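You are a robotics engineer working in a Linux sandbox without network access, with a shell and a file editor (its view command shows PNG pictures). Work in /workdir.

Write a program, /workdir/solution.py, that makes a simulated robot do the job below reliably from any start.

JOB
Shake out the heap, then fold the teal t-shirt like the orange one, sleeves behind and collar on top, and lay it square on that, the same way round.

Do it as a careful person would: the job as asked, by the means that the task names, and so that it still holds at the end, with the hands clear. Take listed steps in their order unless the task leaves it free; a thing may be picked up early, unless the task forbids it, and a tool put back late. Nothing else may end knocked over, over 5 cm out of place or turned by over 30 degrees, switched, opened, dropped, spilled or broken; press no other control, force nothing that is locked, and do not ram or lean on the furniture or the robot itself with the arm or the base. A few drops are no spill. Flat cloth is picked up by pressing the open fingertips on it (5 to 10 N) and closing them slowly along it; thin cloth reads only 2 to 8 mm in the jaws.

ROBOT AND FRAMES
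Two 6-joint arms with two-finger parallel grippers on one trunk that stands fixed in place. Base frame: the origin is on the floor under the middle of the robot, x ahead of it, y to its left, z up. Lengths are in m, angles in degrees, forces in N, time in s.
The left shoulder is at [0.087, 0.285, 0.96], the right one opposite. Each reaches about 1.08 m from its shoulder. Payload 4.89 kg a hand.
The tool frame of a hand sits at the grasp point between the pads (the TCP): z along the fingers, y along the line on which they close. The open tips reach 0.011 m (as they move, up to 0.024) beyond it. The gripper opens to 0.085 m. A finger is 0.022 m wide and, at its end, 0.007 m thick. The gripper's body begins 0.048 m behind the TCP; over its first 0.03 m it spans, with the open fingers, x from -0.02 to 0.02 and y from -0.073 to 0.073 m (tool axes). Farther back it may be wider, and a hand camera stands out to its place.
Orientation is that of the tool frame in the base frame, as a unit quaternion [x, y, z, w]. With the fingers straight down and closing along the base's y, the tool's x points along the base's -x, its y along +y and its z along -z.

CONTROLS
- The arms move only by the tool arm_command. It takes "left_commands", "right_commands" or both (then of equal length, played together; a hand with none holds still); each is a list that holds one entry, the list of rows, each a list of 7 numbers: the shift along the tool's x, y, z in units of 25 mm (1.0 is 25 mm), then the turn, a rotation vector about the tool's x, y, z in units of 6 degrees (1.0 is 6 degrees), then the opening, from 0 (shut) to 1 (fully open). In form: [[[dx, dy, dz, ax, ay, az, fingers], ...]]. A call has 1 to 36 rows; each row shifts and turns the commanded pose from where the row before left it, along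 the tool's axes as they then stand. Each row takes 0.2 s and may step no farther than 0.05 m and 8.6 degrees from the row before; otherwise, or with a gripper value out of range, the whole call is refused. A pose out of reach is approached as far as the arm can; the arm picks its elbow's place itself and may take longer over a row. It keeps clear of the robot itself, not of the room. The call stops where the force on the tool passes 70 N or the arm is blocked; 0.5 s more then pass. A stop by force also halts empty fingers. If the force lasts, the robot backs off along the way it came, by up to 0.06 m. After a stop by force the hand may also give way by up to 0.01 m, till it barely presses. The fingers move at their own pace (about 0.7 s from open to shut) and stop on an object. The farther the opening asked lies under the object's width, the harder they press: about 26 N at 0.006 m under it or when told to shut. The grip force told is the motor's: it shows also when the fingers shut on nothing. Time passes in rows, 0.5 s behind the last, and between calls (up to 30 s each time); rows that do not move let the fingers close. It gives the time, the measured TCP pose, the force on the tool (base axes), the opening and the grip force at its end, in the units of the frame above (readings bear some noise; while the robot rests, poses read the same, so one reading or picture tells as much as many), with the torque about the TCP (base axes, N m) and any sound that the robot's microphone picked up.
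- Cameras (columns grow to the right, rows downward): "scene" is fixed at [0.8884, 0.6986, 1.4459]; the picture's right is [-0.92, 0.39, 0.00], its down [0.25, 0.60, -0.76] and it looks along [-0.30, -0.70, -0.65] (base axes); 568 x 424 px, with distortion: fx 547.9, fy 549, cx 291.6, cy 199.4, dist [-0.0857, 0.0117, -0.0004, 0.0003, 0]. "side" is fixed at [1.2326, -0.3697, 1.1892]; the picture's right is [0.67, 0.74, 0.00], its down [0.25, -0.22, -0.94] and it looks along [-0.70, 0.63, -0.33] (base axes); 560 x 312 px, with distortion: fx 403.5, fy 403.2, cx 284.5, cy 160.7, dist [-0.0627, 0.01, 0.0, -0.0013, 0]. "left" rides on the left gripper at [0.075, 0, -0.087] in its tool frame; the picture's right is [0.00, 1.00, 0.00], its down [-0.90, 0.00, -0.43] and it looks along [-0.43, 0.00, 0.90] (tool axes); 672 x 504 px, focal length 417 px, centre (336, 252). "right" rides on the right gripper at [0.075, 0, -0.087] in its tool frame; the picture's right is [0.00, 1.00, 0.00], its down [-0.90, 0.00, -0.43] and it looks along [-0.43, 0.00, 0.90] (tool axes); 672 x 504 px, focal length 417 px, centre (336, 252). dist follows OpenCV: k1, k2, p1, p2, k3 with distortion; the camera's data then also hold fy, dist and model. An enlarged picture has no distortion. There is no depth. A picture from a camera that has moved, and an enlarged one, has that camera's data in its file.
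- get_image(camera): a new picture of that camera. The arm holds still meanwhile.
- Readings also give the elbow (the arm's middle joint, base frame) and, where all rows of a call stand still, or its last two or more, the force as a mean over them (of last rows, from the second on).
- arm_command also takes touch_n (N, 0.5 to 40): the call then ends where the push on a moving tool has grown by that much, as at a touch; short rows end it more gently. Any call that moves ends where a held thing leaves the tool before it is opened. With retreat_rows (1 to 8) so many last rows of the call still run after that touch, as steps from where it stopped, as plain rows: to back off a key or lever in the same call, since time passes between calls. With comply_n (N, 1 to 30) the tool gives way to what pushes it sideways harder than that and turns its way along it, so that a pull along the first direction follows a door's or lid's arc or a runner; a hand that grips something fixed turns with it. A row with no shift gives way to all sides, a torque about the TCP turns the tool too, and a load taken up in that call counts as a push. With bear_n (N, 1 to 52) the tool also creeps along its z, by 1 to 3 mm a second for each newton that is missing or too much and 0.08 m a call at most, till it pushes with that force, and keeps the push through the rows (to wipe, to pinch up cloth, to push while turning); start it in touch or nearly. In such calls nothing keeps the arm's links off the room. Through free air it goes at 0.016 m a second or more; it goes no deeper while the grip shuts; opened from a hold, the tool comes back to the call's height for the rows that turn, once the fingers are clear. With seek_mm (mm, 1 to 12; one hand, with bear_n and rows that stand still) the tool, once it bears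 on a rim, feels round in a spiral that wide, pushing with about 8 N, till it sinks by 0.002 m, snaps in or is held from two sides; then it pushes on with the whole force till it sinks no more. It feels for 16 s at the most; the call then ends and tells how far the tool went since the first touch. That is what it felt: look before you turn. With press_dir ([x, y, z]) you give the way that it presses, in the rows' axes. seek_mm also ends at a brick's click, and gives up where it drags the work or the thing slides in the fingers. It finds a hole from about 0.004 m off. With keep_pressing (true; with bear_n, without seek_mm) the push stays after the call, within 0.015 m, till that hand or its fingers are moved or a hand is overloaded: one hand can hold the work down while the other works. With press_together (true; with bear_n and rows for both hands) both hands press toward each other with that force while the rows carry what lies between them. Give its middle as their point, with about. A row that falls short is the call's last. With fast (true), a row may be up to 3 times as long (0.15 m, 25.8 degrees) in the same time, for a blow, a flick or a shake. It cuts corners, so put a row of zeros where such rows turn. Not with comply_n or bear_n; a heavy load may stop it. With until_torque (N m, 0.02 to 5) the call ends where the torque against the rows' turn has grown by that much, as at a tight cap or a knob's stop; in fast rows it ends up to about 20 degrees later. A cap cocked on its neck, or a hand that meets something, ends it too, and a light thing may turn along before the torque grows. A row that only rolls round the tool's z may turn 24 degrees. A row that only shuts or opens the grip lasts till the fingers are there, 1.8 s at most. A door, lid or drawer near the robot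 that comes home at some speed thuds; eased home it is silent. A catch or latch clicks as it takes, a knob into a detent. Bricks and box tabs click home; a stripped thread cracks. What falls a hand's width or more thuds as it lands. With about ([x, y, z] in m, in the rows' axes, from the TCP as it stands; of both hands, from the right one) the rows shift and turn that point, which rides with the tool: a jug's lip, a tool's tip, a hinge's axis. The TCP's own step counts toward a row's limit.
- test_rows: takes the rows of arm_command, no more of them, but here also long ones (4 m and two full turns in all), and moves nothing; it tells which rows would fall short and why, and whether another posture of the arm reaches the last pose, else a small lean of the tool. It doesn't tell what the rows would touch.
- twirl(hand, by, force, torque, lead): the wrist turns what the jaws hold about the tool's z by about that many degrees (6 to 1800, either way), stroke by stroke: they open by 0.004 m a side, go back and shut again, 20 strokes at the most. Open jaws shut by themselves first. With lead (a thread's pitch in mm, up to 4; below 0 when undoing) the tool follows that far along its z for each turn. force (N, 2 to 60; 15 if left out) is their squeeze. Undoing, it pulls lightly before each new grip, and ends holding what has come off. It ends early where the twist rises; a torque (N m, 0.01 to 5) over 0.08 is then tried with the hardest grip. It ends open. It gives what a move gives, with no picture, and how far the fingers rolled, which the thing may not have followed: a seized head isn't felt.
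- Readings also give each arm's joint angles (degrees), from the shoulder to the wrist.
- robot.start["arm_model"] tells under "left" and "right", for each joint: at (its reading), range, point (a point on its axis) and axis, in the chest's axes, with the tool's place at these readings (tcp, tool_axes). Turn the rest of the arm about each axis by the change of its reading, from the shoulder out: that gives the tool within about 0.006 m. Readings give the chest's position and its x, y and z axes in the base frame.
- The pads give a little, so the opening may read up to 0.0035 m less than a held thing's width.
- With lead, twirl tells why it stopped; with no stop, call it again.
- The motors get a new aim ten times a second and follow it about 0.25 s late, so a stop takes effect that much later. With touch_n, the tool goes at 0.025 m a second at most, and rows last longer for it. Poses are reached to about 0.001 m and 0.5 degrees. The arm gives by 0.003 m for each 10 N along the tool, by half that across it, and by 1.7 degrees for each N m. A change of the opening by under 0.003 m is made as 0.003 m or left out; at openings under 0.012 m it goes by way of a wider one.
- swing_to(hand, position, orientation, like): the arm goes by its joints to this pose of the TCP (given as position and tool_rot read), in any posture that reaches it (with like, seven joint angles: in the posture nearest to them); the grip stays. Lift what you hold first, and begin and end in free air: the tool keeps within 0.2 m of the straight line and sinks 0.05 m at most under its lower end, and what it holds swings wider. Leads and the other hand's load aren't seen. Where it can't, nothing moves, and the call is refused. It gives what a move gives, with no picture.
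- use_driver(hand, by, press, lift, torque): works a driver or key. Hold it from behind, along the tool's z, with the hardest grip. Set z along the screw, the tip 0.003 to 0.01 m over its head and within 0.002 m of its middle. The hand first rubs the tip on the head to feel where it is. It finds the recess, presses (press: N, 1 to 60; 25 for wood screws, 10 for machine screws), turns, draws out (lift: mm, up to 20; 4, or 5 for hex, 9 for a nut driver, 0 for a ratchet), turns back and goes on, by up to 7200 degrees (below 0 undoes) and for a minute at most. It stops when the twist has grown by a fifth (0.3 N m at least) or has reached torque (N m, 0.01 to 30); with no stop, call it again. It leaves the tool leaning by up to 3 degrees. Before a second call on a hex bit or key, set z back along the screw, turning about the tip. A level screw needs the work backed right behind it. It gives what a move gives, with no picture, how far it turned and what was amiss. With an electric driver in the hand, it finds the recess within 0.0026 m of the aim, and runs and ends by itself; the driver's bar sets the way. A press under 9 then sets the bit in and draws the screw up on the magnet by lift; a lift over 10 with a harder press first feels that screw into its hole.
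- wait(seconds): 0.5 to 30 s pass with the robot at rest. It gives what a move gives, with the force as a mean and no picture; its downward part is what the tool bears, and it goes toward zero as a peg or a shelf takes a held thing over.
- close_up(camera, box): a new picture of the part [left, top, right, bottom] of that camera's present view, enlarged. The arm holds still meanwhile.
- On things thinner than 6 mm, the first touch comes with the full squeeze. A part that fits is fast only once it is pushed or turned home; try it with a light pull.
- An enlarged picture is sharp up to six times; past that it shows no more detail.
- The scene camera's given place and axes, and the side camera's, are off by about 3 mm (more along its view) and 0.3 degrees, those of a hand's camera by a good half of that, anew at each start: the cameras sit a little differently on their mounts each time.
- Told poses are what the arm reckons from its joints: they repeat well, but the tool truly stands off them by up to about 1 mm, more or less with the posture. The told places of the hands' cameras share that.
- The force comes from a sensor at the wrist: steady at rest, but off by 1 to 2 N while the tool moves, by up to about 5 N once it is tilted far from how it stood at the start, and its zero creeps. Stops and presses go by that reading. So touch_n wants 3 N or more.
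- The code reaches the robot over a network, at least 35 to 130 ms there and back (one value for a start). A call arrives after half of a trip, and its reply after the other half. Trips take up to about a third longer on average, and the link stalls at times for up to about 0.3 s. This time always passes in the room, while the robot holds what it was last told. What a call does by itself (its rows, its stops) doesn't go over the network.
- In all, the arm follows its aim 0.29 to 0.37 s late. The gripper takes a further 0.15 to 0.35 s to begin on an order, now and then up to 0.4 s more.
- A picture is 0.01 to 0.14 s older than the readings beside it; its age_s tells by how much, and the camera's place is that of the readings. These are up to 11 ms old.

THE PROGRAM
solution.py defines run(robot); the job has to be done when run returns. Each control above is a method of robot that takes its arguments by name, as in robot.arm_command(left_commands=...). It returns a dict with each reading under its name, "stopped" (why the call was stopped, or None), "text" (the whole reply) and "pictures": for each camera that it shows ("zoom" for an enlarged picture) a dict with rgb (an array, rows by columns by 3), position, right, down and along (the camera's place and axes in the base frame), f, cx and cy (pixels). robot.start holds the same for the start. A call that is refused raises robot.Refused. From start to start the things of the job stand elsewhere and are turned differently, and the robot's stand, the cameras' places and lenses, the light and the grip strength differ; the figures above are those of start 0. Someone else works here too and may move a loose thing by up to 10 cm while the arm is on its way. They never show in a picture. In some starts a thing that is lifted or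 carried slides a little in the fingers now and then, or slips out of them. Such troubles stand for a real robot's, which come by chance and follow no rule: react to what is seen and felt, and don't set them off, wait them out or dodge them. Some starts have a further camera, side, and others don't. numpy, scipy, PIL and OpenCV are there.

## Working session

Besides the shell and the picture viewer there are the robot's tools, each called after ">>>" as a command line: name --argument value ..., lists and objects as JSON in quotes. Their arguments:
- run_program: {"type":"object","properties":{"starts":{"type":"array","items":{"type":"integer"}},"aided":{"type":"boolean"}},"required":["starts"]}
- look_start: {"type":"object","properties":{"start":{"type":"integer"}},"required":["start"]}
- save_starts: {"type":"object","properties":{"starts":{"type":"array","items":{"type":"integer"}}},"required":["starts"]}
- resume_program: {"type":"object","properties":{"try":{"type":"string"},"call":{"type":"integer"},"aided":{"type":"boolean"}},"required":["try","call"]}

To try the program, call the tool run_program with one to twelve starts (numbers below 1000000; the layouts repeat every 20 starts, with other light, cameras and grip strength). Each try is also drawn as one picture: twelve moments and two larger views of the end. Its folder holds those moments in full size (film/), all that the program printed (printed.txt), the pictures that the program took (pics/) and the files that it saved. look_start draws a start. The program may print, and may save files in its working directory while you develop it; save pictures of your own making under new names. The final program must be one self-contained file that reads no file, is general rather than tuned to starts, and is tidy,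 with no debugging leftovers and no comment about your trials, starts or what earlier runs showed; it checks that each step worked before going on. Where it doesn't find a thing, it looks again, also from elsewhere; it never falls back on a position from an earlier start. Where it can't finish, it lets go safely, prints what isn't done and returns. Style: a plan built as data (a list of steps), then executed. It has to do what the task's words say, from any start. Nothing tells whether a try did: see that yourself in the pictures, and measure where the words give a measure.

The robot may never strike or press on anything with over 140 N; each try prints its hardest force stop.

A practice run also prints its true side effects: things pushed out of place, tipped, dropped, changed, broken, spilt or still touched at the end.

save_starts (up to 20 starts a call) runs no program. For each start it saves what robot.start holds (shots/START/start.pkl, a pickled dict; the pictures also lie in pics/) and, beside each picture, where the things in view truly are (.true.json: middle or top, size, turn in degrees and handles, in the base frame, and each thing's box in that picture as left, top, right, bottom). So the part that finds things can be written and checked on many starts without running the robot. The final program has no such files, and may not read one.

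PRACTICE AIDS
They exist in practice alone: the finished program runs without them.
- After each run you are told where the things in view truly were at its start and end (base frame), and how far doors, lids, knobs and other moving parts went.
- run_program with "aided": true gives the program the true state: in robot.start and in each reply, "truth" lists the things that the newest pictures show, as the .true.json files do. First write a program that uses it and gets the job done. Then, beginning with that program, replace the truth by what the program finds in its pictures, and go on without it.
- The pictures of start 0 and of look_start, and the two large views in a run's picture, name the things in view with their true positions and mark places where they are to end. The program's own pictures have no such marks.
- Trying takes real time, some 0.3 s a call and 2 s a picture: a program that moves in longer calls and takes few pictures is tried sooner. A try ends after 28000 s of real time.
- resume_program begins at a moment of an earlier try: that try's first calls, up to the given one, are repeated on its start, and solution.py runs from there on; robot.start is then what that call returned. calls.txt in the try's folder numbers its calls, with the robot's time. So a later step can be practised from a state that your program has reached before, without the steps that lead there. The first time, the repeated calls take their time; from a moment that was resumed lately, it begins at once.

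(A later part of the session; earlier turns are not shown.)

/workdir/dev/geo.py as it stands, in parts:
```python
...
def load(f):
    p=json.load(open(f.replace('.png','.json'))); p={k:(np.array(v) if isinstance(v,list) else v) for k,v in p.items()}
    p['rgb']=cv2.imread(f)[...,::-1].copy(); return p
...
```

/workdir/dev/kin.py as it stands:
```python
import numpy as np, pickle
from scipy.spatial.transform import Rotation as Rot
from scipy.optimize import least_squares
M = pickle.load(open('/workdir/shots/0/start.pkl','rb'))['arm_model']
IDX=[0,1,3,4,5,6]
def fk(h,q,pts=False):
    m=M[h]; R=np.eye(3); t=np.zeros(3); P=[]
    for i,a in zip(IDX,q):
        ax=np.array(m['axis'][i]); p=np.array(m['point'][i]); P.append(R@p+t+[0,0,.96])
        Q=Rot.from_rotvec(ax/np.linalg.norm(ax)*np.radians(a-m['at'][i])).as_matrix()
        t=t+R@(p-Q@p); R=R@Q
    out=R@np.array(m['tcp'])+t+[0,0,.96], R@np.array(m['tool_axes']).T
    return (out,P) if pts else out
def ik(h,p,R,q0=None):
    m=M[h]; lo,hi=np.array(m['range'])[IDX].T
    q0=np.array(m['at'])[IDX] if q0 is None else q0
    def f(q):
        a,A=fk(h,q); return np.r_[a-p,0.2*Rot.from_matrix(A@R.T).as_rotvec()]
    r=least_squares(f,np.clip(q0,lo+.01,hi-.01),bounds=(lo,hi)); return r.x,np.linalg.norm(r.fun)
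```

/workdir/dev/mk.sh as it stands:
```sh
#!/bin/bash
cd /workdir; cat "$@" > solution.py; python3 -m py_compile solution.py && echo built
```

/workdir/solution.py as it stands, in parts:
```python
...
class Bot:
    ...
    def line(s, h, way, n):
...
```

View /workdir/mine/m.png

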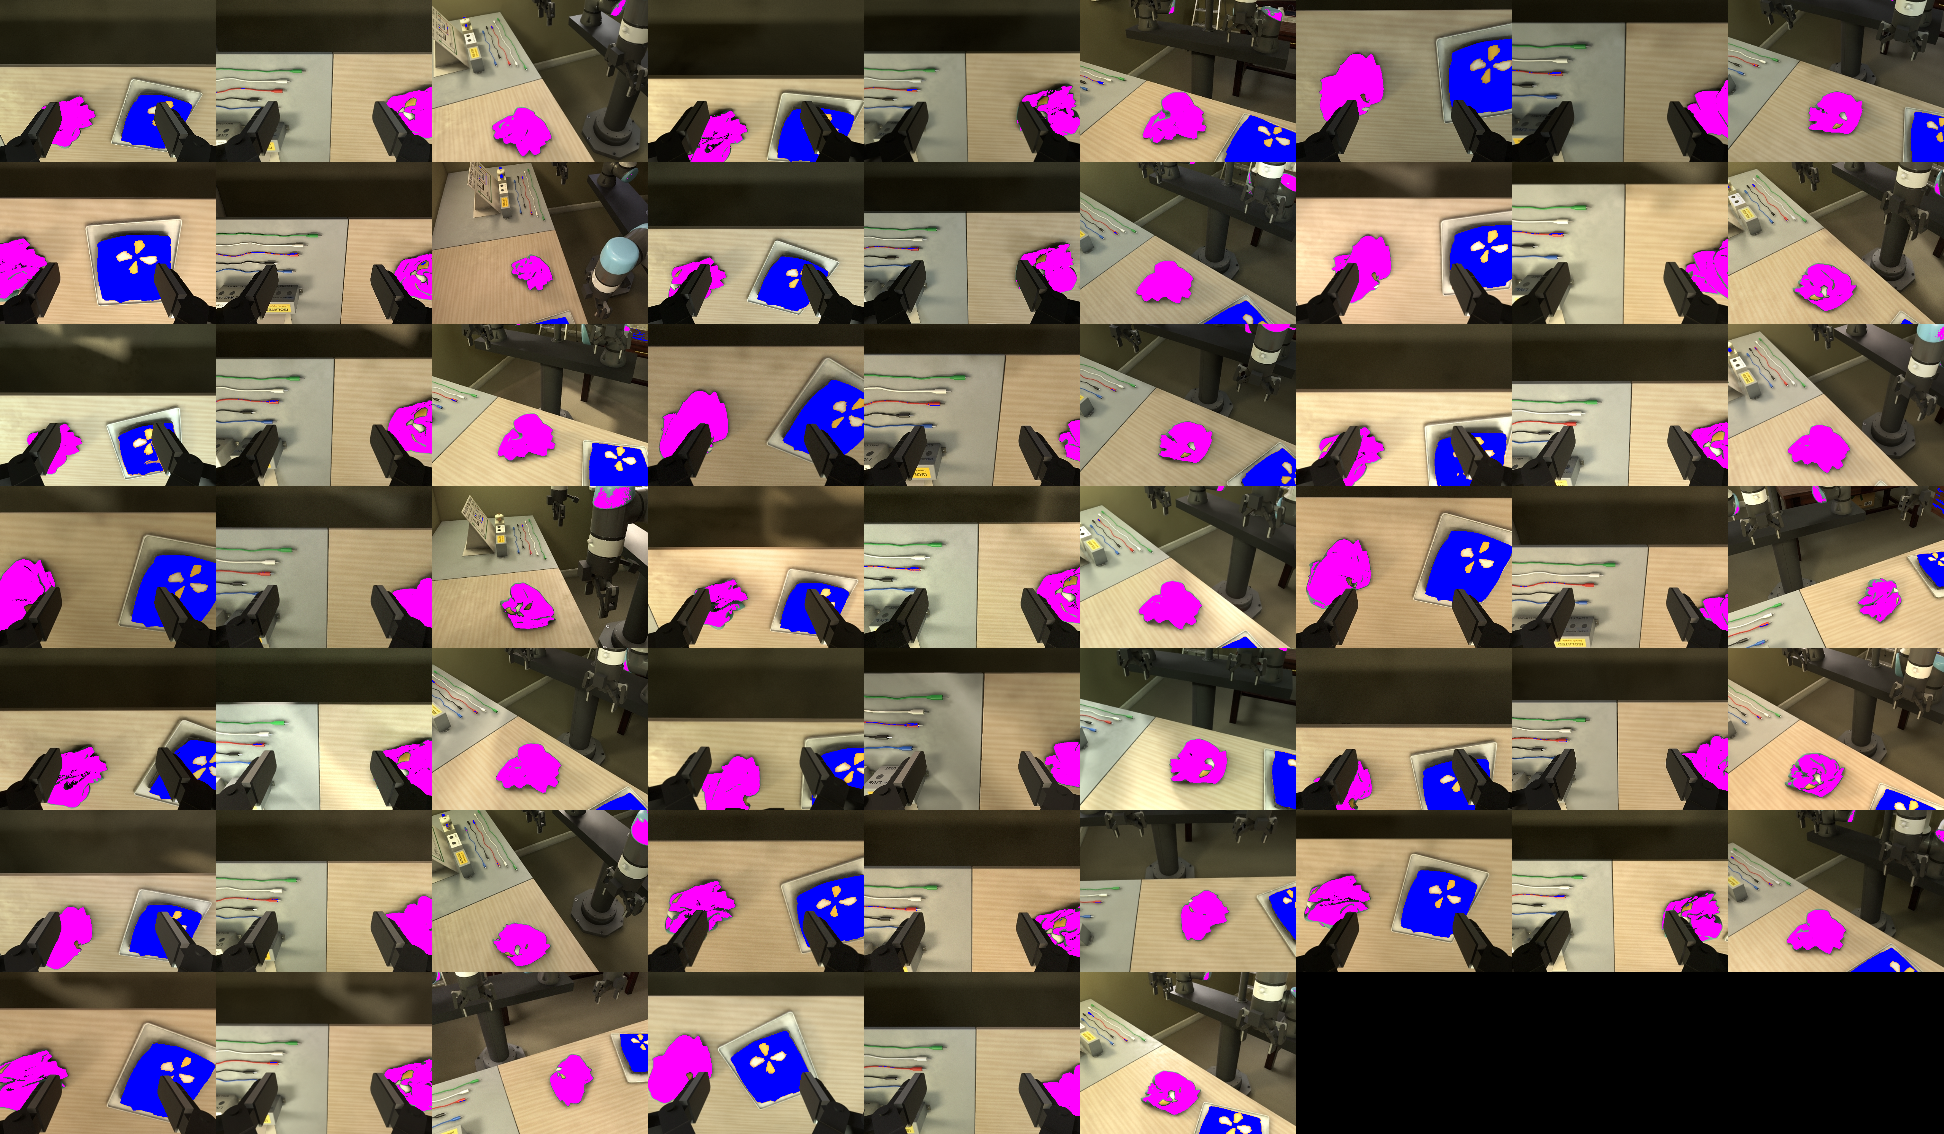

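```bash
cd /workdir; cat > dev/core.py <<'E'
"""Shake out the heaped teal t-shirt, fold it like the orange one and lay it square on that."""
from dataclasses import dataclass

import cv2
import numpy as np
from scipy.optimize import minimize
from scipy.spatial.transform import Rotation

# ------------------------------------------------------------------ the robot

HANDS = ('left', 'right')
OTHER = {'left': 'right', 'right': 'left'}
ARM_BASE = {'left': np.array([0.06, 0.42]), 'right': np.array([0.06, -0.42])}
SHOULDER_Z, ARM_OFFSET, ARM_SPAN, WRIST_LINK, TOOL_LENGTH = 0.96, 0.134, 0.808, 0.10, 0.242
CAMERA_IN_TOOL = np.array([0.075, 0.0, -0.087])
FINGERS_DOWN = np.diag([-1.0, 1.0, -1.0])
OPEN = 0.085
KEEP = np.nan


class Trouble(Exception):
    """A step did not work; the text says what was seen or felt."""


def unit(angle):
    return np.array([np.cos(np.radians(angle)), np.sin(np.radians(angle))])


def angle_of(vector):
    return np.degrees(np.arctan2(vector[1], vector[0]))


def wrap(angle, period=360.0):
    return (angle + period / 2) % period - period / 2


def heading(hand, xy):
    return angle_of(np.asarray(xy[:2]) - ARM_BASE[hand])


def pose(xy=(KEEP, KEEP), z=KEEP, yaw=KEEP, lean=(KEEP, KEEP), gap=KEEP):
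    """A hand's pose as one vector; what is left out stays as it is.

    yaw: turn about the vertical (at 0 the fingers close along y); lean: a level vector, in
    degrees, toward which the fingers are then tipped; gap: the opening in m.
    """
    return np.array([xy[0], xy[1], z, yaw, lean[0], lean[1], gap], float)


def axes_of(p):
    tip = Rotation.from_rotvec([p[5], -p[4], 0], degrees=True)
    return (tip * Rotation.from_euler('z', p[3], degrees=True)).as_matrix() @ FINGERS_DOWN


def in_reach(hand, p):
    along = axes_of(p)[:, 2]
    wrist = p[:3] - TOOL_LENGTH * along
    level = wrist[:2] - ARM_BASE[hand]
    distance = max(np.linalg.norm(level), ARM_OFFSET)
    aside = np.degrees(np.arcsin(ARM_OFFSET / distance)) * (1 if hand == 'left' else -1)
    link = np.array([-along[2], along[:2] @ unit(angle_of(level) + aside)])
    joint = np.array([np.sqrt(distance ** 2 - ARM_OFFSET ** 2), wrist[2] - SHOULDER_Z])
    return np.linalg.norm(joint - WRIST_LINK * link / np.linalg.norm(link)) <= ARM_SPAN


def leaned_to_reach(hand, p):
    """The pose, tipped away from the arm's base as little as is needed to get there."""
    q = p.copy()
    while not in_reach(hand, q) and np.linalg.norm(q[4:6]) < 88:
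        q[4:6] += 2 * unit(heading(hand, p))
    return q if in_reach(hand, q) or p[2] > SHOULDER_Z else p


def tip_depth(p):
    """How far the lowest fingertip corner lies under the TCP."""
    up = np.abs(axes_of(p)[2])
    return up @ [0.011, p[6] / 2 + 0.007, 0.024 - 0.013 * (p[6] / OPEN) ** 2]


class Arms:
    """Moves the hands along waypoints given in the base frame."""

    def __init__(self, robot):
        self.robot = robot
        self.readings = robot.start
        self.gap = {h: OPEN if self.opening(h) > 0.015 else 0.0 for h in HANDS}

    def opening(self, hand):
        return self.readings[hand + '_opening']

    def now(self, hand):
        at = np.array(self.readings[hand + '_position'])
        axes = Rotation.from_quat(self.readings[hand + '_tool_rot']).as_matrix()
        lean = np.degrees(np.arccos(np.clip(-axes[2, 2], -1, 1))) * unit(angle_of(axes[:, 2]))
        upright = (axes_of(pose(yaw=0, lean=lean)) @ FINGERS_DOWN).T @ axes
        yaw = heading(hand, at) + wrap(angle_of(-upright[:, 0]) - heading(hand, at))
        return pose(at, at[2], yaw, lean, self.gap[hand])

    def move(self, paths, step=0.048, **options):
        """Runs each hand's waypoints, leg by leg together; a step over 5 cm makes it a fast move."""
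        fast = step > 0.05
        legs = max(len(path) for path in paths.values())
        tracks = {h: [self.now(h)] for h in paths}
        for leg in range(legs):
            goals, rows = {}, 1
            for hand, path in paths.items():
                here, goal = tracks[hand][-1], path[min(leg, len(path) - 1)]
                goal = np.where(np.isnan(goal), here, goal)
                goals[hand] = goal = goal if 'bear_n' in options else leaned_to_reach(hand, goal)
                change = goal - here
                turn = abs(change[3]) + np.linalg.norm(change[4:6])
                rows = max(rows, np.linalg.norm(change[:3]) / step, turn / (22 if fast else 8.3))
            for hand, track in tracks.items():
                track += list(np.linspace(track[-1], goals[hand], int(np.ceil(rows - 1e-6)) + 1)[1:])
        commands = {h + '_commands': self.rows(track) for h, track in tracks.items()}
        if fast:
            options['fast'] = True
        for first in range(0, len(tracks[hand]) - 1, 36):
            part = {name: [rows[first:first + 36]] for name, rows in commands.items()}
            self.readings = self.robot.arm_command(**part, **options)
            if self.readings['stopped']:
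                break
        for hand, track in tracks.items():
            self.gap[hand] = track[-1][6]
        return self.readings['stopped']

    @staticmethod
    def rows(track):
        rows = []
        for a, b in zip(track, track[1:]):
            back = axes_of(a).T
            turn = Rotation.from_matrix(back @ axes_of(b)).as_rotvec(degrees=True)
            row = [*back @ (b[:3] - a[:3]) / 0.025, *turn / 6, np.clip(b[6] / OPEN, 0, 1)]
            rows.append([round(float(x), 5) for x in row])
        return rows

    def picture(self, camera):
        return self.robot.get_image(camera=camera)['pictures'][camera]


# ------------------------------------------------------------------ pictures

CELL = 0.002
MAP_X, MAP_Y = np.arange(0.44, 1.30, CELL), np.arange(-0.34, 0.96, CELL)
FINGER_OUTLINE = np.array([[135, 305], [200, 305], [200, 375], [150, 504], [0, 504], [0, 425]])


def channels(picture):
    return np.moveaxis(cv2.GaussianBlur(picture['rgb'], (3, 3), 0).astype(np.float32) + 2, -1, 0)


def teal_pixels(picture):
    r, g, b = channels(picture)
    return (g > 1.27 * r) & (b > 0.97 * r) & (b > 0.58 * g) & (b < 1.06 * g)


def orange_pixels(picture):
    r, g, b = channels(picture)
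    return (r > 1.3 * g) & (g > 1.4 * b) & (r > 50)


def unhidden_pixels(picture):
    """The part of a hand camera's picture that its open fingers leave free."""
    free = np.ones(picture['rgb'].shape[:2], np.uint8)
    cv2.fillPoly(free, [FINGER_OUTLINE], 0)
    return (free & free[:, ::-1]) > 0


def largest_patch(mask):
    """The largest connected patch, its holes filled."""
    clean = cv2.morphologyEx(mask.astype(np.uint8), cv2.MORPH_OPEN, np.ones((3, 3), np.uint8))
    clean = cv2.morphologyEx(clean, cv2.MORPH_CLOSE, np.ones((3, 3), np.uint8))
    outlines = cv2.findContours(clean, cv2.RETR_EXTERNAL, cv2.CHAIN_APPROX_NONE)[0]
    patch = np.zeros(mask.shape, np.uint8)
    if outlines:
        cv2.drawContours(patch, [max(outlines, key=cv2.contourArea)], 0, 1, cv2.FILLED)
    return patch > 0


def print_pixels(picture, cloth):
    """The chest print: light spots that the cloth surrounds."""
    patch = largest_patch(cloth)
    if not patch.any():
        return patch
    green = channels(picture)[1]
    return patch & ~cloth & (green > 1.2 * np.median(green[patch]))


def sample(picture, mask, points):
    """The mask's value where the picture shows each of the points."""
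    ray = points - picture['position']
    depth = np.maximum(ray @ picture['along'], 1e-6)
    x, y = ray @ picture['right'] / depth, ray @ picture['down'] / depth
    k1, k2 = picture['dist'][:2] if 'dist' in picture else (0, 0)
    r2 = np.minimum(x * x + y * y, 2)
    bend = 1 + k1 * r2 + k2 * r2 * r2
    col = np.floor(picture['cx'] + picture['f'] * x * bend).astype(int)
    row = np.floor(picture['cy'] + picture.get('fy', picture['f']) * y * bend).astype(int)
    inside = (col >= 0) & (col < mask.shape[1]) & (row >= 0) & (row < mask.shape[0])
    return inside & mask[np.where(inside, row, 0), np.where(inside, col, 0)]


def map_of(picture, mask, z):
    """A picture's mask as seen from straight above, for things at the height z."""
    return sample(picture, mask, np.stack(np.broadcast_arrays(MAP_X[:, None], MAP_Y[None], z), -1))


def points_of(top_view):
    rows, cols = np.nonzero(top_view)
    return np.stack([MAP_X[rows], MAP_Y[cols]], 1)


def lowest_tip(pictures, holder):
    """Where hanging cloth can be taken just above its lowest point, from its silhouettes."""
    span = np.arange(-0.18, 0.18, 0.006)
    heights = np.arange(holder[2] - 0.66, holder[2] - 0.12, 0.006)
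    points = np.stack(np.meshgrid(holder[0] + span, holder[1] + span, heights), -1).reshape(-1, 3)
    for picture in pictures:
        points = points[sample(picture, largest_patch(teal_pixels(picture)), points)]
    if len(points) < 30:
        raise Trouble('no cloth hangs from the hand')
    bottom = np.sort(points[:, 2])[2]
    end = points[points[:, 2] <= bottom + 0.007]
    end = end[np.argmin(np.linalg.norm(end - np.median(end, 0), axis=1))]
    near = (np.linalg.norm(points[:, :2] - end[:2], axis=1) < 0.03) & (points[:, 2] < bottom + 0.025)
    return np.append(points[near, :2].mean(0), bottom + 0.022)


# ------------------------------------------------------------------ the shirt's shape

# Half of the shirt's pattern: u across from its middle, v down from the top of its collar.
COLLAR, CUFF_TOP, CUFF_LOW = np.array([0.057, 0.0]), np.array([0.264, 0.130]), np.array([0.208, 0.221])
ARMPIT, HEM = np.array([0.168, 0.210]), np.array([0.150, 0.460])
HALF_PATTERN = np.array([[0, 0.012], COLLAR, CUFF_TOP, CUFF_LOW, ARMPIT, HEM])
PATTERN = np.vstack([HALF_PATTERN, HALF_PATTERN[:0:-1] * [-1, 1]])


def on_side(point, side):
    return np.asarray(point) * [side, 1]


def clipped(polygon, normal, offset):
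    """The part of a polygon with point . normal <= offset."""
    past = polygon @ normal - offset
    kept = []
    for i in range(len(polygon)):
        if (past[i - 1] > 0) != (past[i] > 0):
            kept.append(polygon[i - 1] + (polygon[i] - polygon[i - 1]) * past[i - 1] / (past[i - 1] - past[i]))
        if past[i] <= 0:
            kept.append(polygon[i])
    return np.array(kept).reshape(-1, 2)


@dataclass
class Lie:
    """How the shirt lies on the table: its place, and one crease beyond which it is doubled over."""
    x: float
    y: float
    turn: float
    crease_turn: float = 0.0
    crease_offset: float = 1.0
    misfit: float = 0.0

    def direction(self, uv):
        return uv[0] * unit(self.turn + 90) + uv[1] * unit(self.turn)

    def unfolded(self, uv):
        """Where points of the pattern would be without the crease."""
        return np.asarray(uv) @ np.array([unit(self.turn + 90), unit(self.turn)]) + [self.x, self.y]

    def in_pattern(self, xy):
        return (np.asarray(xy) - [self.x, self.y]) @ np.array([unit(self.turn + 90), unit(self.turn)]).T

    def past_crease(self, uv):
        return np.asarray(uv) @ unit(self.crease_turn) - self.crease_offset

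    def place(self, uv):
        past = np.maximum(self.past_crease(uv), 0)
        return self.unfolded(uv - 2 * np.multiply.outer(past, unit(self.crease_turn)))

    def top_view(self, shrink=1):
        view = np.zeros((len(MAP_X[::shrink]), len(MAP_Y[::shrink])), np.uint8)
        for sign in (1, -1):
            part = clipped(PATTERN, sign * unit(self.crease_turn), sign * self.crease_offset)
            if len(part) > 2:
                cells = (self.place(part) - [MAP_X[0], MAP_Y[0]]) / (CELL * shrink)
                cv2.fillPoly(view, [np.round(cells[:, ::-1] * 16).astype(np.int32)], 1, shift=4)
        return view > 0


def crease_through(a, b):
    """The crease through two points of the pattern that leaves the body's middle in place."""
    turn = angle_of(b - a) + 90
    if (np.array([0, 0.25]) - a) @ unit(turn) > 0:
        turn += 180
    return turn, a @ unit(turn)


NO_CREASE = (0.0, 1.0)
HANGING_CREASES = [crease_through(on_side(cuff, -side), on_side(HEM, side))
                   for cuff in (CUFF_TOP, CUFF_LOW) for side in (1, -1)]
HANGING_CREASES += [crease_through(on_side(CUFF_TOP, -1), CUFF_TOP), NO_CREASE]


def fit_lie(cloth, seen, creases, turns=range(0, 360, 12)):
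    """The lie whose outline best matches the cloth's top view."""
    def misfit(values, shrink):
        wrong = (Lie(*values).top_view(shrink) ^ cloth[::shrink, ::shrink]) & seen[::shrink, ::shrink]
        return np.count_nonzero(wrong) * shrink ** 2 / area

    area, middle = np.count_nonzero(cloth), points_of(cloth).mean(0)
    guesses = []
    for crease in creases:
        model = Lie(1.0, 0.3, 180.0, *crease)
        own_middle = model.in_pattern(points_of(model.top_view()).mean(0))
        tried = [(*middle - Lie(0, 0, turn).unfolded(own_middle), turn, *crease) for turn in turns]
        guesses.append(min((misfit(values, 3), values) for values in tried))
    fits = []
    for _, values in sorted(guesses)[:3]:
        steps = np.diag([0.015, 0.015, 5, 6, 0.015])
        for shrink in (2, 1):
            simplex = np.vstack([values, values + steps * shrink / 2])
            found = minimize(misfit, values, (shrink,), 'Nelder-Mead', options=dict(initial_simplex=simplex, maxfev=170))
            values = found.x
        fits.append(Lie(*values, misfit=found.fun))
    return min(fits, key=lambda lie: lie.misfit)


@dataclass
class View:
    """The teal cloth from above."""
    cloth: np.ndarray
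    seen: np.ndarray
    print_area: float

    @classmethod
    def of(cls, picture, z):
        teal = teal_pixels(picture)
        on_table = map_of(picture, teal, z)
        cloth = largest_patch(on_table)
        chest = map_of(picture, print_pixels(picture, teal), z) & cloth
        return cls(cloth, map_of(picture, unhidden_pixels(picture), z), chest.sum() * CELL ** 2)

    @property
    def area(self):
        return self.cloth.sum() * CELL ** 2

    def corner(self, near, outward, within=0.045):
        """The cloth's outermost point in a direction, close to where a corner is expected."""
        points = points_of(self.cloth)
        points = points[np.linalg.norm(points - near, axis=1) < within]
        if len(points) < 20:
            raise Trouble('a corner of the shirt is not where its outline puts it')
        out = points @ outward
        return points[out > out.max() - 0.004].mean(0)

E
python3 - <<'E'
import sys,time; sys.path.insert(0,'dev')
from core import *
import geo, kin
p=geo.load('runs/005_start0/pics/029_right.png')
t=time.time(); v=View.of(p,.744); print(time.time()-t, v.area, v.print_area)
t=time.time(); l=fit_lie(v.cloth,v.seen,HANGING_CREASES); print(l,time.time()-t)
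for s in(1,-1): print(s,l.place(on_side(HEM,s)),l.past_crease(on_side(HEM,s)),l.place(on_side(CUFF_TOP,s)),l.past_crease(on_side(CUFF_TOP,s)))
rng=np.random.default_rng(0); bad=0
for i in range(60):
    h=HANDS[i%2]; a=rng.uniform(-30,30); r=rng.uniform(.85,1.05); xy=ARM_BASE[h]+r*unit(a)
    q=leaned_to_reach(h,pose(xy,rng.uniform(.76,1.3),rng.uniform(-90,90),rng.uniform(-20,20,2),0))
    e=kin.ik(h,q[:3],axes_of(q))[1]
    if (e>1e-3)==in_reach(h,q): print(h,q.round(2),e,in_reach(h,q))
E
```

```text
0.09689188003540039 0.109192 0.003176
Lie(x=np.float64(0.7608329711369735), y=np.float64(-0.0735338662148022), turn=np.float64(54.33184735298016), crease_turn=np.float64(141.02945280461884), crease_offset=np.float64(0.2068935164486709), misfit=np.float64(0.05711041101912228)) 0.19971990585327148
1 [0.90719308 0.38763716] -0.03421034449124685 [0.62215899 0.18601483] -0.33038572122060217
-1 [0.7535155  0.18977964] 0.19903046348271866 [ 0.89114017 -0.13108707] 0.08011810081357726
left [ 1.030e+00  4.000e-02  1.240e+00  5.803e+01  7.945e+01 -4.163e+01
  0.000e+00] 1.3071713710285697e-12 False
```

```bash
cd /workdir; cat > dev/job.py <<'E'

# ------------------------------------------------------------------ the job

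TABLE_Z = 0.74
OVERHEAD = pose((0.655, 0.16), 1.315, 0, (0, 0), OPEN)
OVER_PILE = pose((0.655, 0.56), 1.315, 0, (0, 0), OPEN)
RIGHT_ASIDE = pose((0.55, -0.20), 1.00, 0, (0, 0), OPEN)
HANG_AT = {'left': (0.74, 0.20), 'right': (0.76, 0.05)}
HANG_Z = 1.48
LOOK_FROM = {'left': -60.0, 'right': 75.0}
TAKE_FROM = {'left': -15.0, 'right': 30.0}
HELD = 0.0007
PINCH_GAP = 0.042


def level_hand(at, z, direction, gap=KEEP, lean=78):
    return pose(at, z, direction, lean * unit(direction), gap)


def watching(target, direction, distance):
    """The pose whose camera faces the target from that level distance."""
    p = level_hand((0, 0), 0, direction, OPEN, 70)
    p[:3] = target - distance * np.append(unit(direction), 0) - axes_of(p) @ CAMERA_IN_TOOL
    return p


def closing_yaw(hand, xy, line):
    """The yaw nearest to the arm's heading at which the fingers close along the line."""
    return heading(hand, xy) + wrap(angle_of(line) - 90 - heading(hand, xy), 180)


class Job:
    def __init__(self, robot):
        self.arms = Arms(robot)
        self.table = TABLE_Z
        self.limit_y = 0.37

    # ---- looking

    def look(self):
        self.arms.move({'left': [OVERHEAD], 'right': [RIGHT_ASIDE]}, step=0.13)
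        view = View.of(self.arms.picture('left'), self.table + 0.004)
        if view.area < 0.01:
            raise Trouble('the teal t-shirt is not in view')
        return view

    # ---- taking hold and letting go

    def check_held(self, *hands):
        for hand in hands:
            if self.arms.opening(hand) < HELD:
                raise Trouble(f'the {hand} hand holds no cloth')

    def pinch(self, spots, thickness=0.004):
        """Presses open fingertips on the cloth and shuts them; spots: hand -> (pose, drift while shutting)."""
        starts = {}
        for hand, (p, _) in spots.items():
            p = leaned_to_reach(hand, np.where(np.isnan(p), pose(z=self.table + 0.03, lean=(0, 0), gap=PINCH_GAP), p))
            p[2] = self.table + thickness + tip_depth(p) + 0.002
            starts[hand] = p
        above = {h: [p + pose((0, 0), 0.07, 0, (0, 0), 0)] for h, p in starts.items()}
        self.arms.move(above, step=0.12)
        self.arms.move({h: [pose(z=p[2] + 0.02), p] for h, p in starts.items()}, step=0.03)
        paths = {}
        for hand, (_, drift) in spots.items():
            p = self.arms.now(hand)
            shutting = [pose(p[:2] + drift * k / 4, gap=p[6] * (1 - k / 4)) for k in range(1, 5)]
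            paths[hand] = [p] * 4 + shutting + [pose()] * 3
        self.arms.move(paths, bear_n=7)
        self.check_held(*spots)

    def corner_spot(self, hand, tip, outward):
        """A pinch across a corner of the cloth, a little inside its tip."""
        xy = tip - 0.02 * outward
        across = unit(angle_of(outward) + 90)
        p = pose(xy, self.table + 0.03, closing_yaw(hand, xy, across), (0, 0), PINCH_GAP)
        if not in_reach(hand, p):
            p[3] = heading(hand, xy)
        return p, -0.005 * outward

    def let_go(self, *hands, gap=0.035):
        rise = [0.002, 0.004, 0.006, 0.008, 0.03, 0.07]
        self.arms.move({h: [pose(z=self.arms.now(h)[2] + dz, gap=gap) for dz in rise] for h in hands})

    def hanging_pose(self, hand):
        return level_hand(HANG_AT[hand], HANG_Z, heading(hand, HANG_AT[hand]), lean=85)

    def lift_heap(self, view):
        """Takes the heap by its top and lets it hang; returns the hand that holds it."""
        points = points_of(view.cloth)
        xy = OVERHEAD[:2] - [0.075, 0] + (points.mean(0) - OVERHEAD[:2] + [0.075, 0]) * 0.93
        hand = 'right' if np.linalg.norm(xy - ARM_BASE['right']) < 1.03 else 'left'
        grip = leaned_to_reach(hand, pose(xy, self.table + 0.085, heading(hand, xy), (0, 0), OPEN))
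        before = grip.copy()
        before[:3] -= 0.11 * axes_of(grip)[:, 2]
        self.arms.move({hand: [before], OTHER[hand]: [self.first_watch(OTHER[hand], 0.33)]}, step=0.12)
        self.arms.move({hand: [grip] + self.shutting(grip)})
        self.check_held(hand)
        self.arms.move({hand: [pose(z=self.table + 0.25), self.hanging_pose(hand)]})
        self.check_held(hand)
        return hand

    @staticmethod
    def shutting(p):
        """Waypoints that shut the fingers, inching on so that no row waits for them."""
        on = np.append(axes_of(p)[:, 2], np.zeros(4)) * 0.001
        return [np.append((p + on * k)[:6], 0) for k in range(1, 6)]

    def first_watch(self, hand, drop):
        return watching(np.append(HANG_AT[OTHER[hand]], HANG_Z - drop), LOOK_FROM[hand], 0.42)

    def take_lowest(self, hand, drop):
        """Takes the lowest tip of the cloth that hangs from the other hand; returns the length between the hands."""
        holder = self.arms.now(OTHER[hand])[:3]
        watch = self.first_watch(hand, drop)
        if np.linalg.norm(self.arms.now(hand)[:3] - watch[:3]) > 0.02:
            self.arms.move({hand: [watch]}, step=0.12)
        first = self.arms.picture(hand)
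        rough = holder - [0, 0, holder[2] - lowest_tip([first], holder)[2]]
        self.arms.move({hand: [watching(rough, TAKE_FROM[hand], 0.30)]}, step=0.1)
        tip = lowest_tip([first, self.arms.picture(hand)], holder)
        grip = leaned_to_reach(hand, level_hand(tip, tip[2], TAKE_FROM[hand], OPEN))
        before = grip.copy()
        before[:3] -= 0.09 * axes_of(grip)[:, 2] + [0, 0, 0.03]
        self.arms.move({hand: [before, grip] + self.shutting(grip)})
        self.check_held(*HANDS)
        return np.linalg.norm(holder - tip)

    def hand_over(self, hand, length):
        """Brings the hands side by side and leaves the cloth hanging from this one."""
        apart = min(0.3, 0.85 * length)
        beside = {h: pose((0.75, 0.12 + s * apart / 2), 1.36) for h, s in zip(HANDS, (1, -1))}
        giver = OTHER[hand]
        back = beside[giver][:2] - 0.10 * unit(self.arms.now(giver)[3])
        opening = [pose(beside[giver][:2] + (back - beside[giver][:2]) * k, gap=OPEN) for k in (0.02, 0.04, 0.06, 0.08, 1)]
        self.arms.move({hand: [beside[hand]], giver: [beside[giver]] + opening})
        self.arms.move({hand: [self.hanging_pose(hand)], giver: [self.first_watch(giver, 0.48)]}, step=0.08)
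        self.check_held(hand)

    def lay_stretched(self, length):
        """Stretches the cloth between the hands and lays it on the table, away from the robot."""
        half = 0.485 * length
        middle = min(0.13, self.limit_y - half)
        paths = {}
        for hand, side in zip(HANDS, (1, -1)):
            y, way = middle + side * half, 10 - 10 * side
            paths[hand] = [pose((0.62, y), self.table + 0.42, way, 50 * unit(way)),
                           pose((0.60, y), self.table + 0.33, way, 40 * unit(way)),
                           pose((0.92, y), self.table + 0.05, way, 25 * unit(way))]
        self.arms.move(paths)
        self.check_held(*HANDS)
        self.let_go(*HANDS, gap=0.045)

    def side_spots(self, view, lie, side):
        spots = {}
        for hand, point, outward in (('left', CUFF_TOP, (0.98, -0.17)), ('right', HEM, (0.7, 0.7))):
            uv = on_side(point, side)
            inner = uv - 0.04 * on_side(outward, side)
            out = unit(angle_of(lie.place(uv) - lie.place(inner)))
            spots[hand] = self.corner_spot(hand, view.corner(lie.place(uv), out), out)
        return spots

    def side_to_take(self, lie):
        """The side whose hem corner the right hand and whose sleeve the left hand can take, or None."""
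        fit = []
        for side in (1, -1):
            hem, cuff = on_side(HEM, side), on_side(CUFF_TOP, side)
            free = lie.past_crease(hem) < 0.06 and lie.past_crease(cuff) < 0.1
            hem, cuff = lie.place(hem), lie.place(cuff)
            far = max(np.linalg.norm(hem - ARM_BASE['right']), np.linalg.norm(cuff - ARM_BASE['left']))
            if free and far < 1.03 and min(hem[0], cuff[0]) > 0.56 and abs(wrap(angle_of(cuff - hem) - 75)) < 90:
                fit.append((far, side))
        return min(fit)[1] if fit else None

    def lift_by_side(self, view, lie, side):
        self.pinch(self.side_spots(view, lie, side))
        hold = self.side_hold(0.76, 0.53)
        self.arms.move({h: [pose(z=self.table + 0.12), hold[h]] for h in HANDS})
        self.check_held(*HANDS)

    def side_hold(self, x, height, lean=10):
        """The poses in which the shirt hangs sideways and square, its sleeve in the left hand."""
        top = self.limit_y - 0.005
        return {'left': pose((x, top - CUFF_TOP[1] - 0.005), self.table + height, 0, (lean, 0)),
                'right': pose((x, top - HEM[1] + 0.018), self.table + height - (CUFF_TOP[0] - HEM[0] - 0.005), 0, (lean, 0))}

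    def shake(self):
        hold = {h: self.arms.now(h) for h in HANDS}
        flicks = [(0.05, 0.03), (-0.04, -0.02), (0.05, 0.03), (-0.04, -0.02), (0, 0), (0, 0), (0, 0), (0, 0)]
        self.arms.move({h: [p + pose((dx, 0), dz - 0.03, 0, (0, 0), 0) for dx, dz in flicks] for h, p in hold.items()}, step=0.14)
        self.check_held(*HANDS)

E
cat > dev/hooks.py <<'E'

# ---- dev hooks
import time, json, traceback
_log = open('log.txt', 'w')
def note(*a): print(*a, file=_log, flush=True)
class Spy:
    def __init__(s, r): s._r = r; s.start = r.start; s.Refused = r.Refused; s.n = 0; s.t0 = time.time(); s.truth = None
    def __getattr__(s, name):
        def call(**kw):
            o = getattr(s._r, name)(**kw); s.n += 1
            who = [f.name for f in traceback.extract_stack()[:-1] if f.name not in ('move', 'picture', '<module>', 'run')][-1]
            if 'clock' in o:
                f = lambda h: '%s o%.1f F%s' % (np.round(o[h+'_position'], 3).tolist(), o[h+'_opening']*1000, np.round(o[h+'_wrist_force']).astype(int).tolist())
                extra = [l for l in o['text'].split('\n') if not any(l.startswith(k) for k in ('clock', 'left', 'right', 'chest'))]
                note('%d %.1f/%.0f %s | L %s | R %s %s' % (s.n, o['clock'], time.time()-s.t0, who, f('left'), f('right'), (o['stopped'] or ' '.join(extra))[:150]))
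            else:
                t = [t for t in o.get('truth') or [] if 'teal' in t['name']]
                note(s.n, who, name, kw, [t[0].get(k) for k in ('own_corners', 'neck', 'top_z', 'lies_open')] if t else '')
                for c, p in o.get('pictures', {}).items():
                    cv2.imwrite('c%03d_%s.png' % (s.n, c), p['rgb'][..., ::-1])
                    json.dump({k: (v.tolist() if hasattr(v, 'tolist') else v) for k, v in p.items() if k != 'rgb'}, open('c%03d_%s.json' % (s.n, c), 'w'))
            return o
        return call
def _noted(f):
    def g(*a, **k):
        r = f(*a, **k); note('   ', f.__name__, np.round(list(vars(r).values()), 3).tolist() if hasattr(r, '__dataclass_fields__') else np.round(r, 3)); return r
    return g
fit_lie = _noted(fit_lie); lowest_tip = _noted(lowest_tip)
E
cat > dev/e4.py <<'E'

def run(robot):
    robot = Spy(robot); j = Job(robot); a = j.arms
    try:
        a.move({'left': [OVER_PILE], 'right': [RIGHT_ASIDE]}, step=0.13); a.picture('left')
        v = j.look()
        h = j.lift_heap(v)
        n = j.take_lowest(OTHER[h], 0.33); j.hand_over(OTHER[h], n)
        n = j.take_lowest(h, 0.48); note('length', n)
        j.lay_stretched(n)
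        v = j.look(); lie = fit_lie(v.cloth, v.seen, HANGING_CREASES); side = j.side_to_take(lie); note('side', side, v.area)
        if side is None: return
        j.lift_by_side(v, lie, side); j.shake(); a.picture('left'); a.picture('scene')
        top = j.side_hold(0.56, 0.53, 25); mid = j.side_hold(0.945, 0.125, 25); end = j.side_hold(1.05, 0.125, 25)
        end['left'][2] = TABLE_Z+0.035; end['right'][0] = 0.955; 
        a.move({h: [top[h], mid[h], end[h]] for h in HANDS})
        j.let_go(*HANDS)
        v = j.look(); lie = fit_lie(v.cloth, v.seen, [NO_CREASE]); note('print', v.print_area, v.area)
    except Trouble as e:
        note('TROUBLE', e)
E
cat > dev/stub.py <<'E'
"""kinematic stub: checks row limits, reach and joint ranges"""
import numpy as np, pickle, sys
sys.path.insert(0,'/workdir/dev')
from scipy.spatial.transform import Rotation as Rot
import kin
class Stub:
    class Refused(Exception): pass
    def __init__(s, pics, start=0):
        s.start=pickle.load(open(f'/workdir/shots/{start}/start.pkl','rb')); s.r=dict(s.start); s.pics=pics; s.t=0
        s.q={h:np.array(s.start[h+'_joint angles'])[kin.IDX] for h in('left','right')}
    def arm_command(s,**kw):
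        fast=kw.get('fast'); segs={}
        n=max(len(kw.get(h+'_commands',[[]])[0]) for h in('left','right'))
        for i in range(n):
          for h in('left','right'):
            p=np.array(s.r[h+'_position']); R=Rot.from_quat(s.r[h+'_tool_rot']).as_matrix()
            if h+'_commands' in kw:
                rows=kw[h+'_commands'][0]; assert len(rows)==n<=36; row=np.array(rows[i]); assert np.isfinite(row).all()
                assert np.linalg.norm(row[:3])*.025<=(.15 if fast else .05)+1e-6 and np.linalg.norm(row[3:6])*6<=(25.8 if fast else 8.6),row
                p=p+R@row[:3]*.025; R=R@Rot.from_rotvec(row[3:6]*6,degrees=True).as_matrix()
                q,e=kin.ik(h,p,R,s.q[h])
                if e>2e-3: print('   !! reach',h,i,p.round(3),round(e,4),q.round())
                if np.abs(q-s.q[h]).max()>40: print('   !! jump',h,i,p.round(3),(q-s.q[h]).round())
                s.q[h]=q; s.r[h+'_position']=p.tolist(); s.r[h+'_tool_rot']=Rot.from_matrix(R).as_quat().tolist(); s.r[h+'_opening']=max(row[6]*.085,.003)
                cam=p+R@[.075,0,-.087]
                if cam[2]<.775 and cam[0]>.56: print('   !! camera low',h,cam.round(3))
            P=kin.fk(h,s.q[h],True)[1]
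            L=[(P[2],P[3],.045),(P[3],P[4],.05),(P[4],P[5]+(P[5]-p)/np.linalg.norm(P[5]-p)*.1,.048),(p-R[:,2]*.085,p-R[:,2]*.28,.045),(p+R@[0,-.03,-.05],p+R@[0,.03,-.05],.025),(p+R@[.075,0,-.087],p+R@[.06,0,-.1],.028),(p,p-R[:,2]*.05,.015)]
            segs[h]=[(np.linspace(a,b,8),r) for a,b,r in L]
          d=min((np.linalg.norm(a[:,None]-b[None],axis=2).min()-ra-rb,i1,i2) for i1,(a,ra) in enumerate(segs['left']) for i2,(b,rb) in enumerate(segs['right']))
          if d[0]<.03: print('   !! arms near',i,round(d[0],3),d[1:],np.round(s.r['left_position'],2),np.round(s.r['right_position'],2))
        s.t+=n*.2+.6; s.r.update(clock=s.t,stopped=None,text=''); return dict(s.r)
    def get_image(s,camera): return {'pictures':{camera:s.pics(camera,s)}}
E
cat > mine/t4.py <<'E'
import sys,os; sys.path.insert(0,'/workdir/dev'); os.makedirs('/tmp/t',exist_ok=True); os.chdir('/tmp/t')
import stub,geo,numpy as np
G={}; exec(open('/workdir/solution.py').read(),G); G['_log']=sys.stdout
P=geo.load('/workdir/runs/005_start0/pics/029_right.png')
tips=iter([[.76,.05,1.2],[.8,.1,1.2],[.74,.2,1.0],[.72,.18,.98]])
G['lowest_tip']=lambda p,h: np.array(next(tips))
lies=iter([G['Lie'](.76,.33,-54,*G['HANGING_CREASES'][1]),G['Lie'](.81,.37,-90)])
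class V(G['View']):
    k=0
    @classmethod
    def of(c,p,z):
        V.k+=1
        m=np.zeros((len(G['MAP_X']),len(G['MAP_Y'])),bool)
        if V.k==1: m[130:230,240:340]=1
        else: V.lie=next(lies); m=V.lie.top_view()
        return c(m,m|True,0)
G['View']=V
G['run'](stub.Stub(lambda c,s:P))
E
dev/mk.sh dev/core.py dev/job.py dev/hooks.py dev/e4.py; python3 mine/t4.py | cut -c1-150
```

```text
builtTraceback (most recent call last):
  File "/workdir/mine/t4.py", line 18, in <module>
    G['run'](stub.Stub(lambda c,s:P))
    ~~~~~~~~^^^^^^^^^^^^^^^^^^^^^^^^^
  File "<string>", line 581, in run
  File "<string>", line 120, in move
  File "<string>", line 559, in call
IndexError: list index out of range
```

```bash
cd /workdir; ls; ls dev mine runs; cat dev/mk.sh; echo ------; cat dev/hooks.py; echo ------; cat dev/e4.py
```

```text
__pycache__
dev
mine
pics
runs
shots
solution.py
start0
dev:
core.py
e1.py
e2.py
e3.py
e4.py
geo.py
hooks.py
job.py
kin.py
lib.py
mk.sh
mont.py
stub.py

mine:
col.py
m.png
sheet.py
sheet_left.png
sheet_right.png
sheet_scene.png
sheet_side.png
t4.py

runs:
002_start0
003_start0
004_start0
004_start13
004_start2
004_start3
005_start0
#!/bin/bash
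cd /workdir; cat "$@" > solution.py; python3 -m py_compile solution.py && echo built
------

# ---- dev hooks
import time, json, traceback
_log = open('log.txt', 'w')
def note(*a): print(*a, file=_log, flush=True)
class Spy:
    def __init__(s, r): s._r = r; s.start = r.start; s.Refused = r.Refused; s.n = 0; s.t0 = time.time(); s.truth = None
    def __getattr__(s, name):
        def call(**kw):
            o = getattr(s._r, name)(**kw); s.n += 1
            who = [f.name for f in traceback.extract_stack()[:-1] if f.name not in ('move', 'picture', '<module>', 'run')][-1]
            if 'clock' in o:
                f = lambda h: '%s o%.1f F%s' % (np.round(o[h+'_position'], 3).tolist(), o[h+'_opening']*1000, np.round(o[h+'_wrist_force']).astype(int).tolist())
                extra = [l for l in o['text'].split('\n') if not any(l.startswith(k) for k in ('clock', 'left', 'right', 'chest'))]
                note('%d %.1f/%.0f %s | L %s | R %s %s' % (s.n, o['clock'], time.time()-s.t0, who, f('left'), f('right'), (o['stopped'] or ' '.join(extra))[:150]))
            else:
                t = [t for t in o.get('truth') or [] if 'teal' in t['name']]
                note(s.n, who, name, kw, [t[0].get(k) for k in ('own_corners', 'neck', 'top_z', 'lies_open')] if t else '')
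                for c, p in o.get('pictures', {}).items():
                    cv2.imwrite('c%03d_%s.png' % (s.n, c), p['rgb'][..., ::-1])
                    json.dump({k: (v.tolist() if hasattr(v, 'tolist') else v) for k, v in p.items() if k != 'rgb'}, open('c%03d_%s.json' % (s.n, c), 'w'))
            return o
        return call
def _noted(f):
    def g(*a, **k):
        r = f(*a, **k); note('   ', f.__name__, np.round(list(vars(r).values()), 3).tolist() if hasattr(r, '__dataclass_fields__') else np.round(r, 3)); return r
    return g
fit_lie = _noted(fit_lie); lowest_tip = _noted(lowest_tip)
------

def run(robot):
    robot = Spy(robot); j = Job(robot); a = j.arms
    try:
        a.move({'left': [OVER_PILE], 'right': [RIGHT_ASIDE]}, step=0.13); a.picture('left')
        v = j.look()
        h = j.lift_heap(v)
        n = j.take_lowest(OTHER[h], 0.33); j.hand_over(OTHER[h], n)
        n = j.take_lowest(h, 0.48); note('length', n)
        j.lay_stretched(n)
        v = j.look(); lie = fit_lie(v.cloth, v.seen, HANGING_CREASES); side = j.side_to_take(lie); note('side', side, v.area)
        if side is None: return
        j.lift_by_side(v, lie, side); j.shake(); a.picture('left'); a.picture('scene')
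        top = j.side_hold(0.56, 0.53, 25); mid = j.side_hold(0.945, 0.125, 25); end = j.side_hold(1.05, 0.125, 25)
        end['left'][2] = TABLE_Z+0.035; end['right'][0] = 0.955; 
        a.move({h: [top[h], mid[h], end[h]] for h in HANDS})
        j.let_go(*HANDS)
        v = j.look(); lie = fit_lie(v.cloth, v.seen, [NO_CREASE]); note('print', v.print_area, v.area)
    except Trouble as e:
        note('TROUBLE', e)
```

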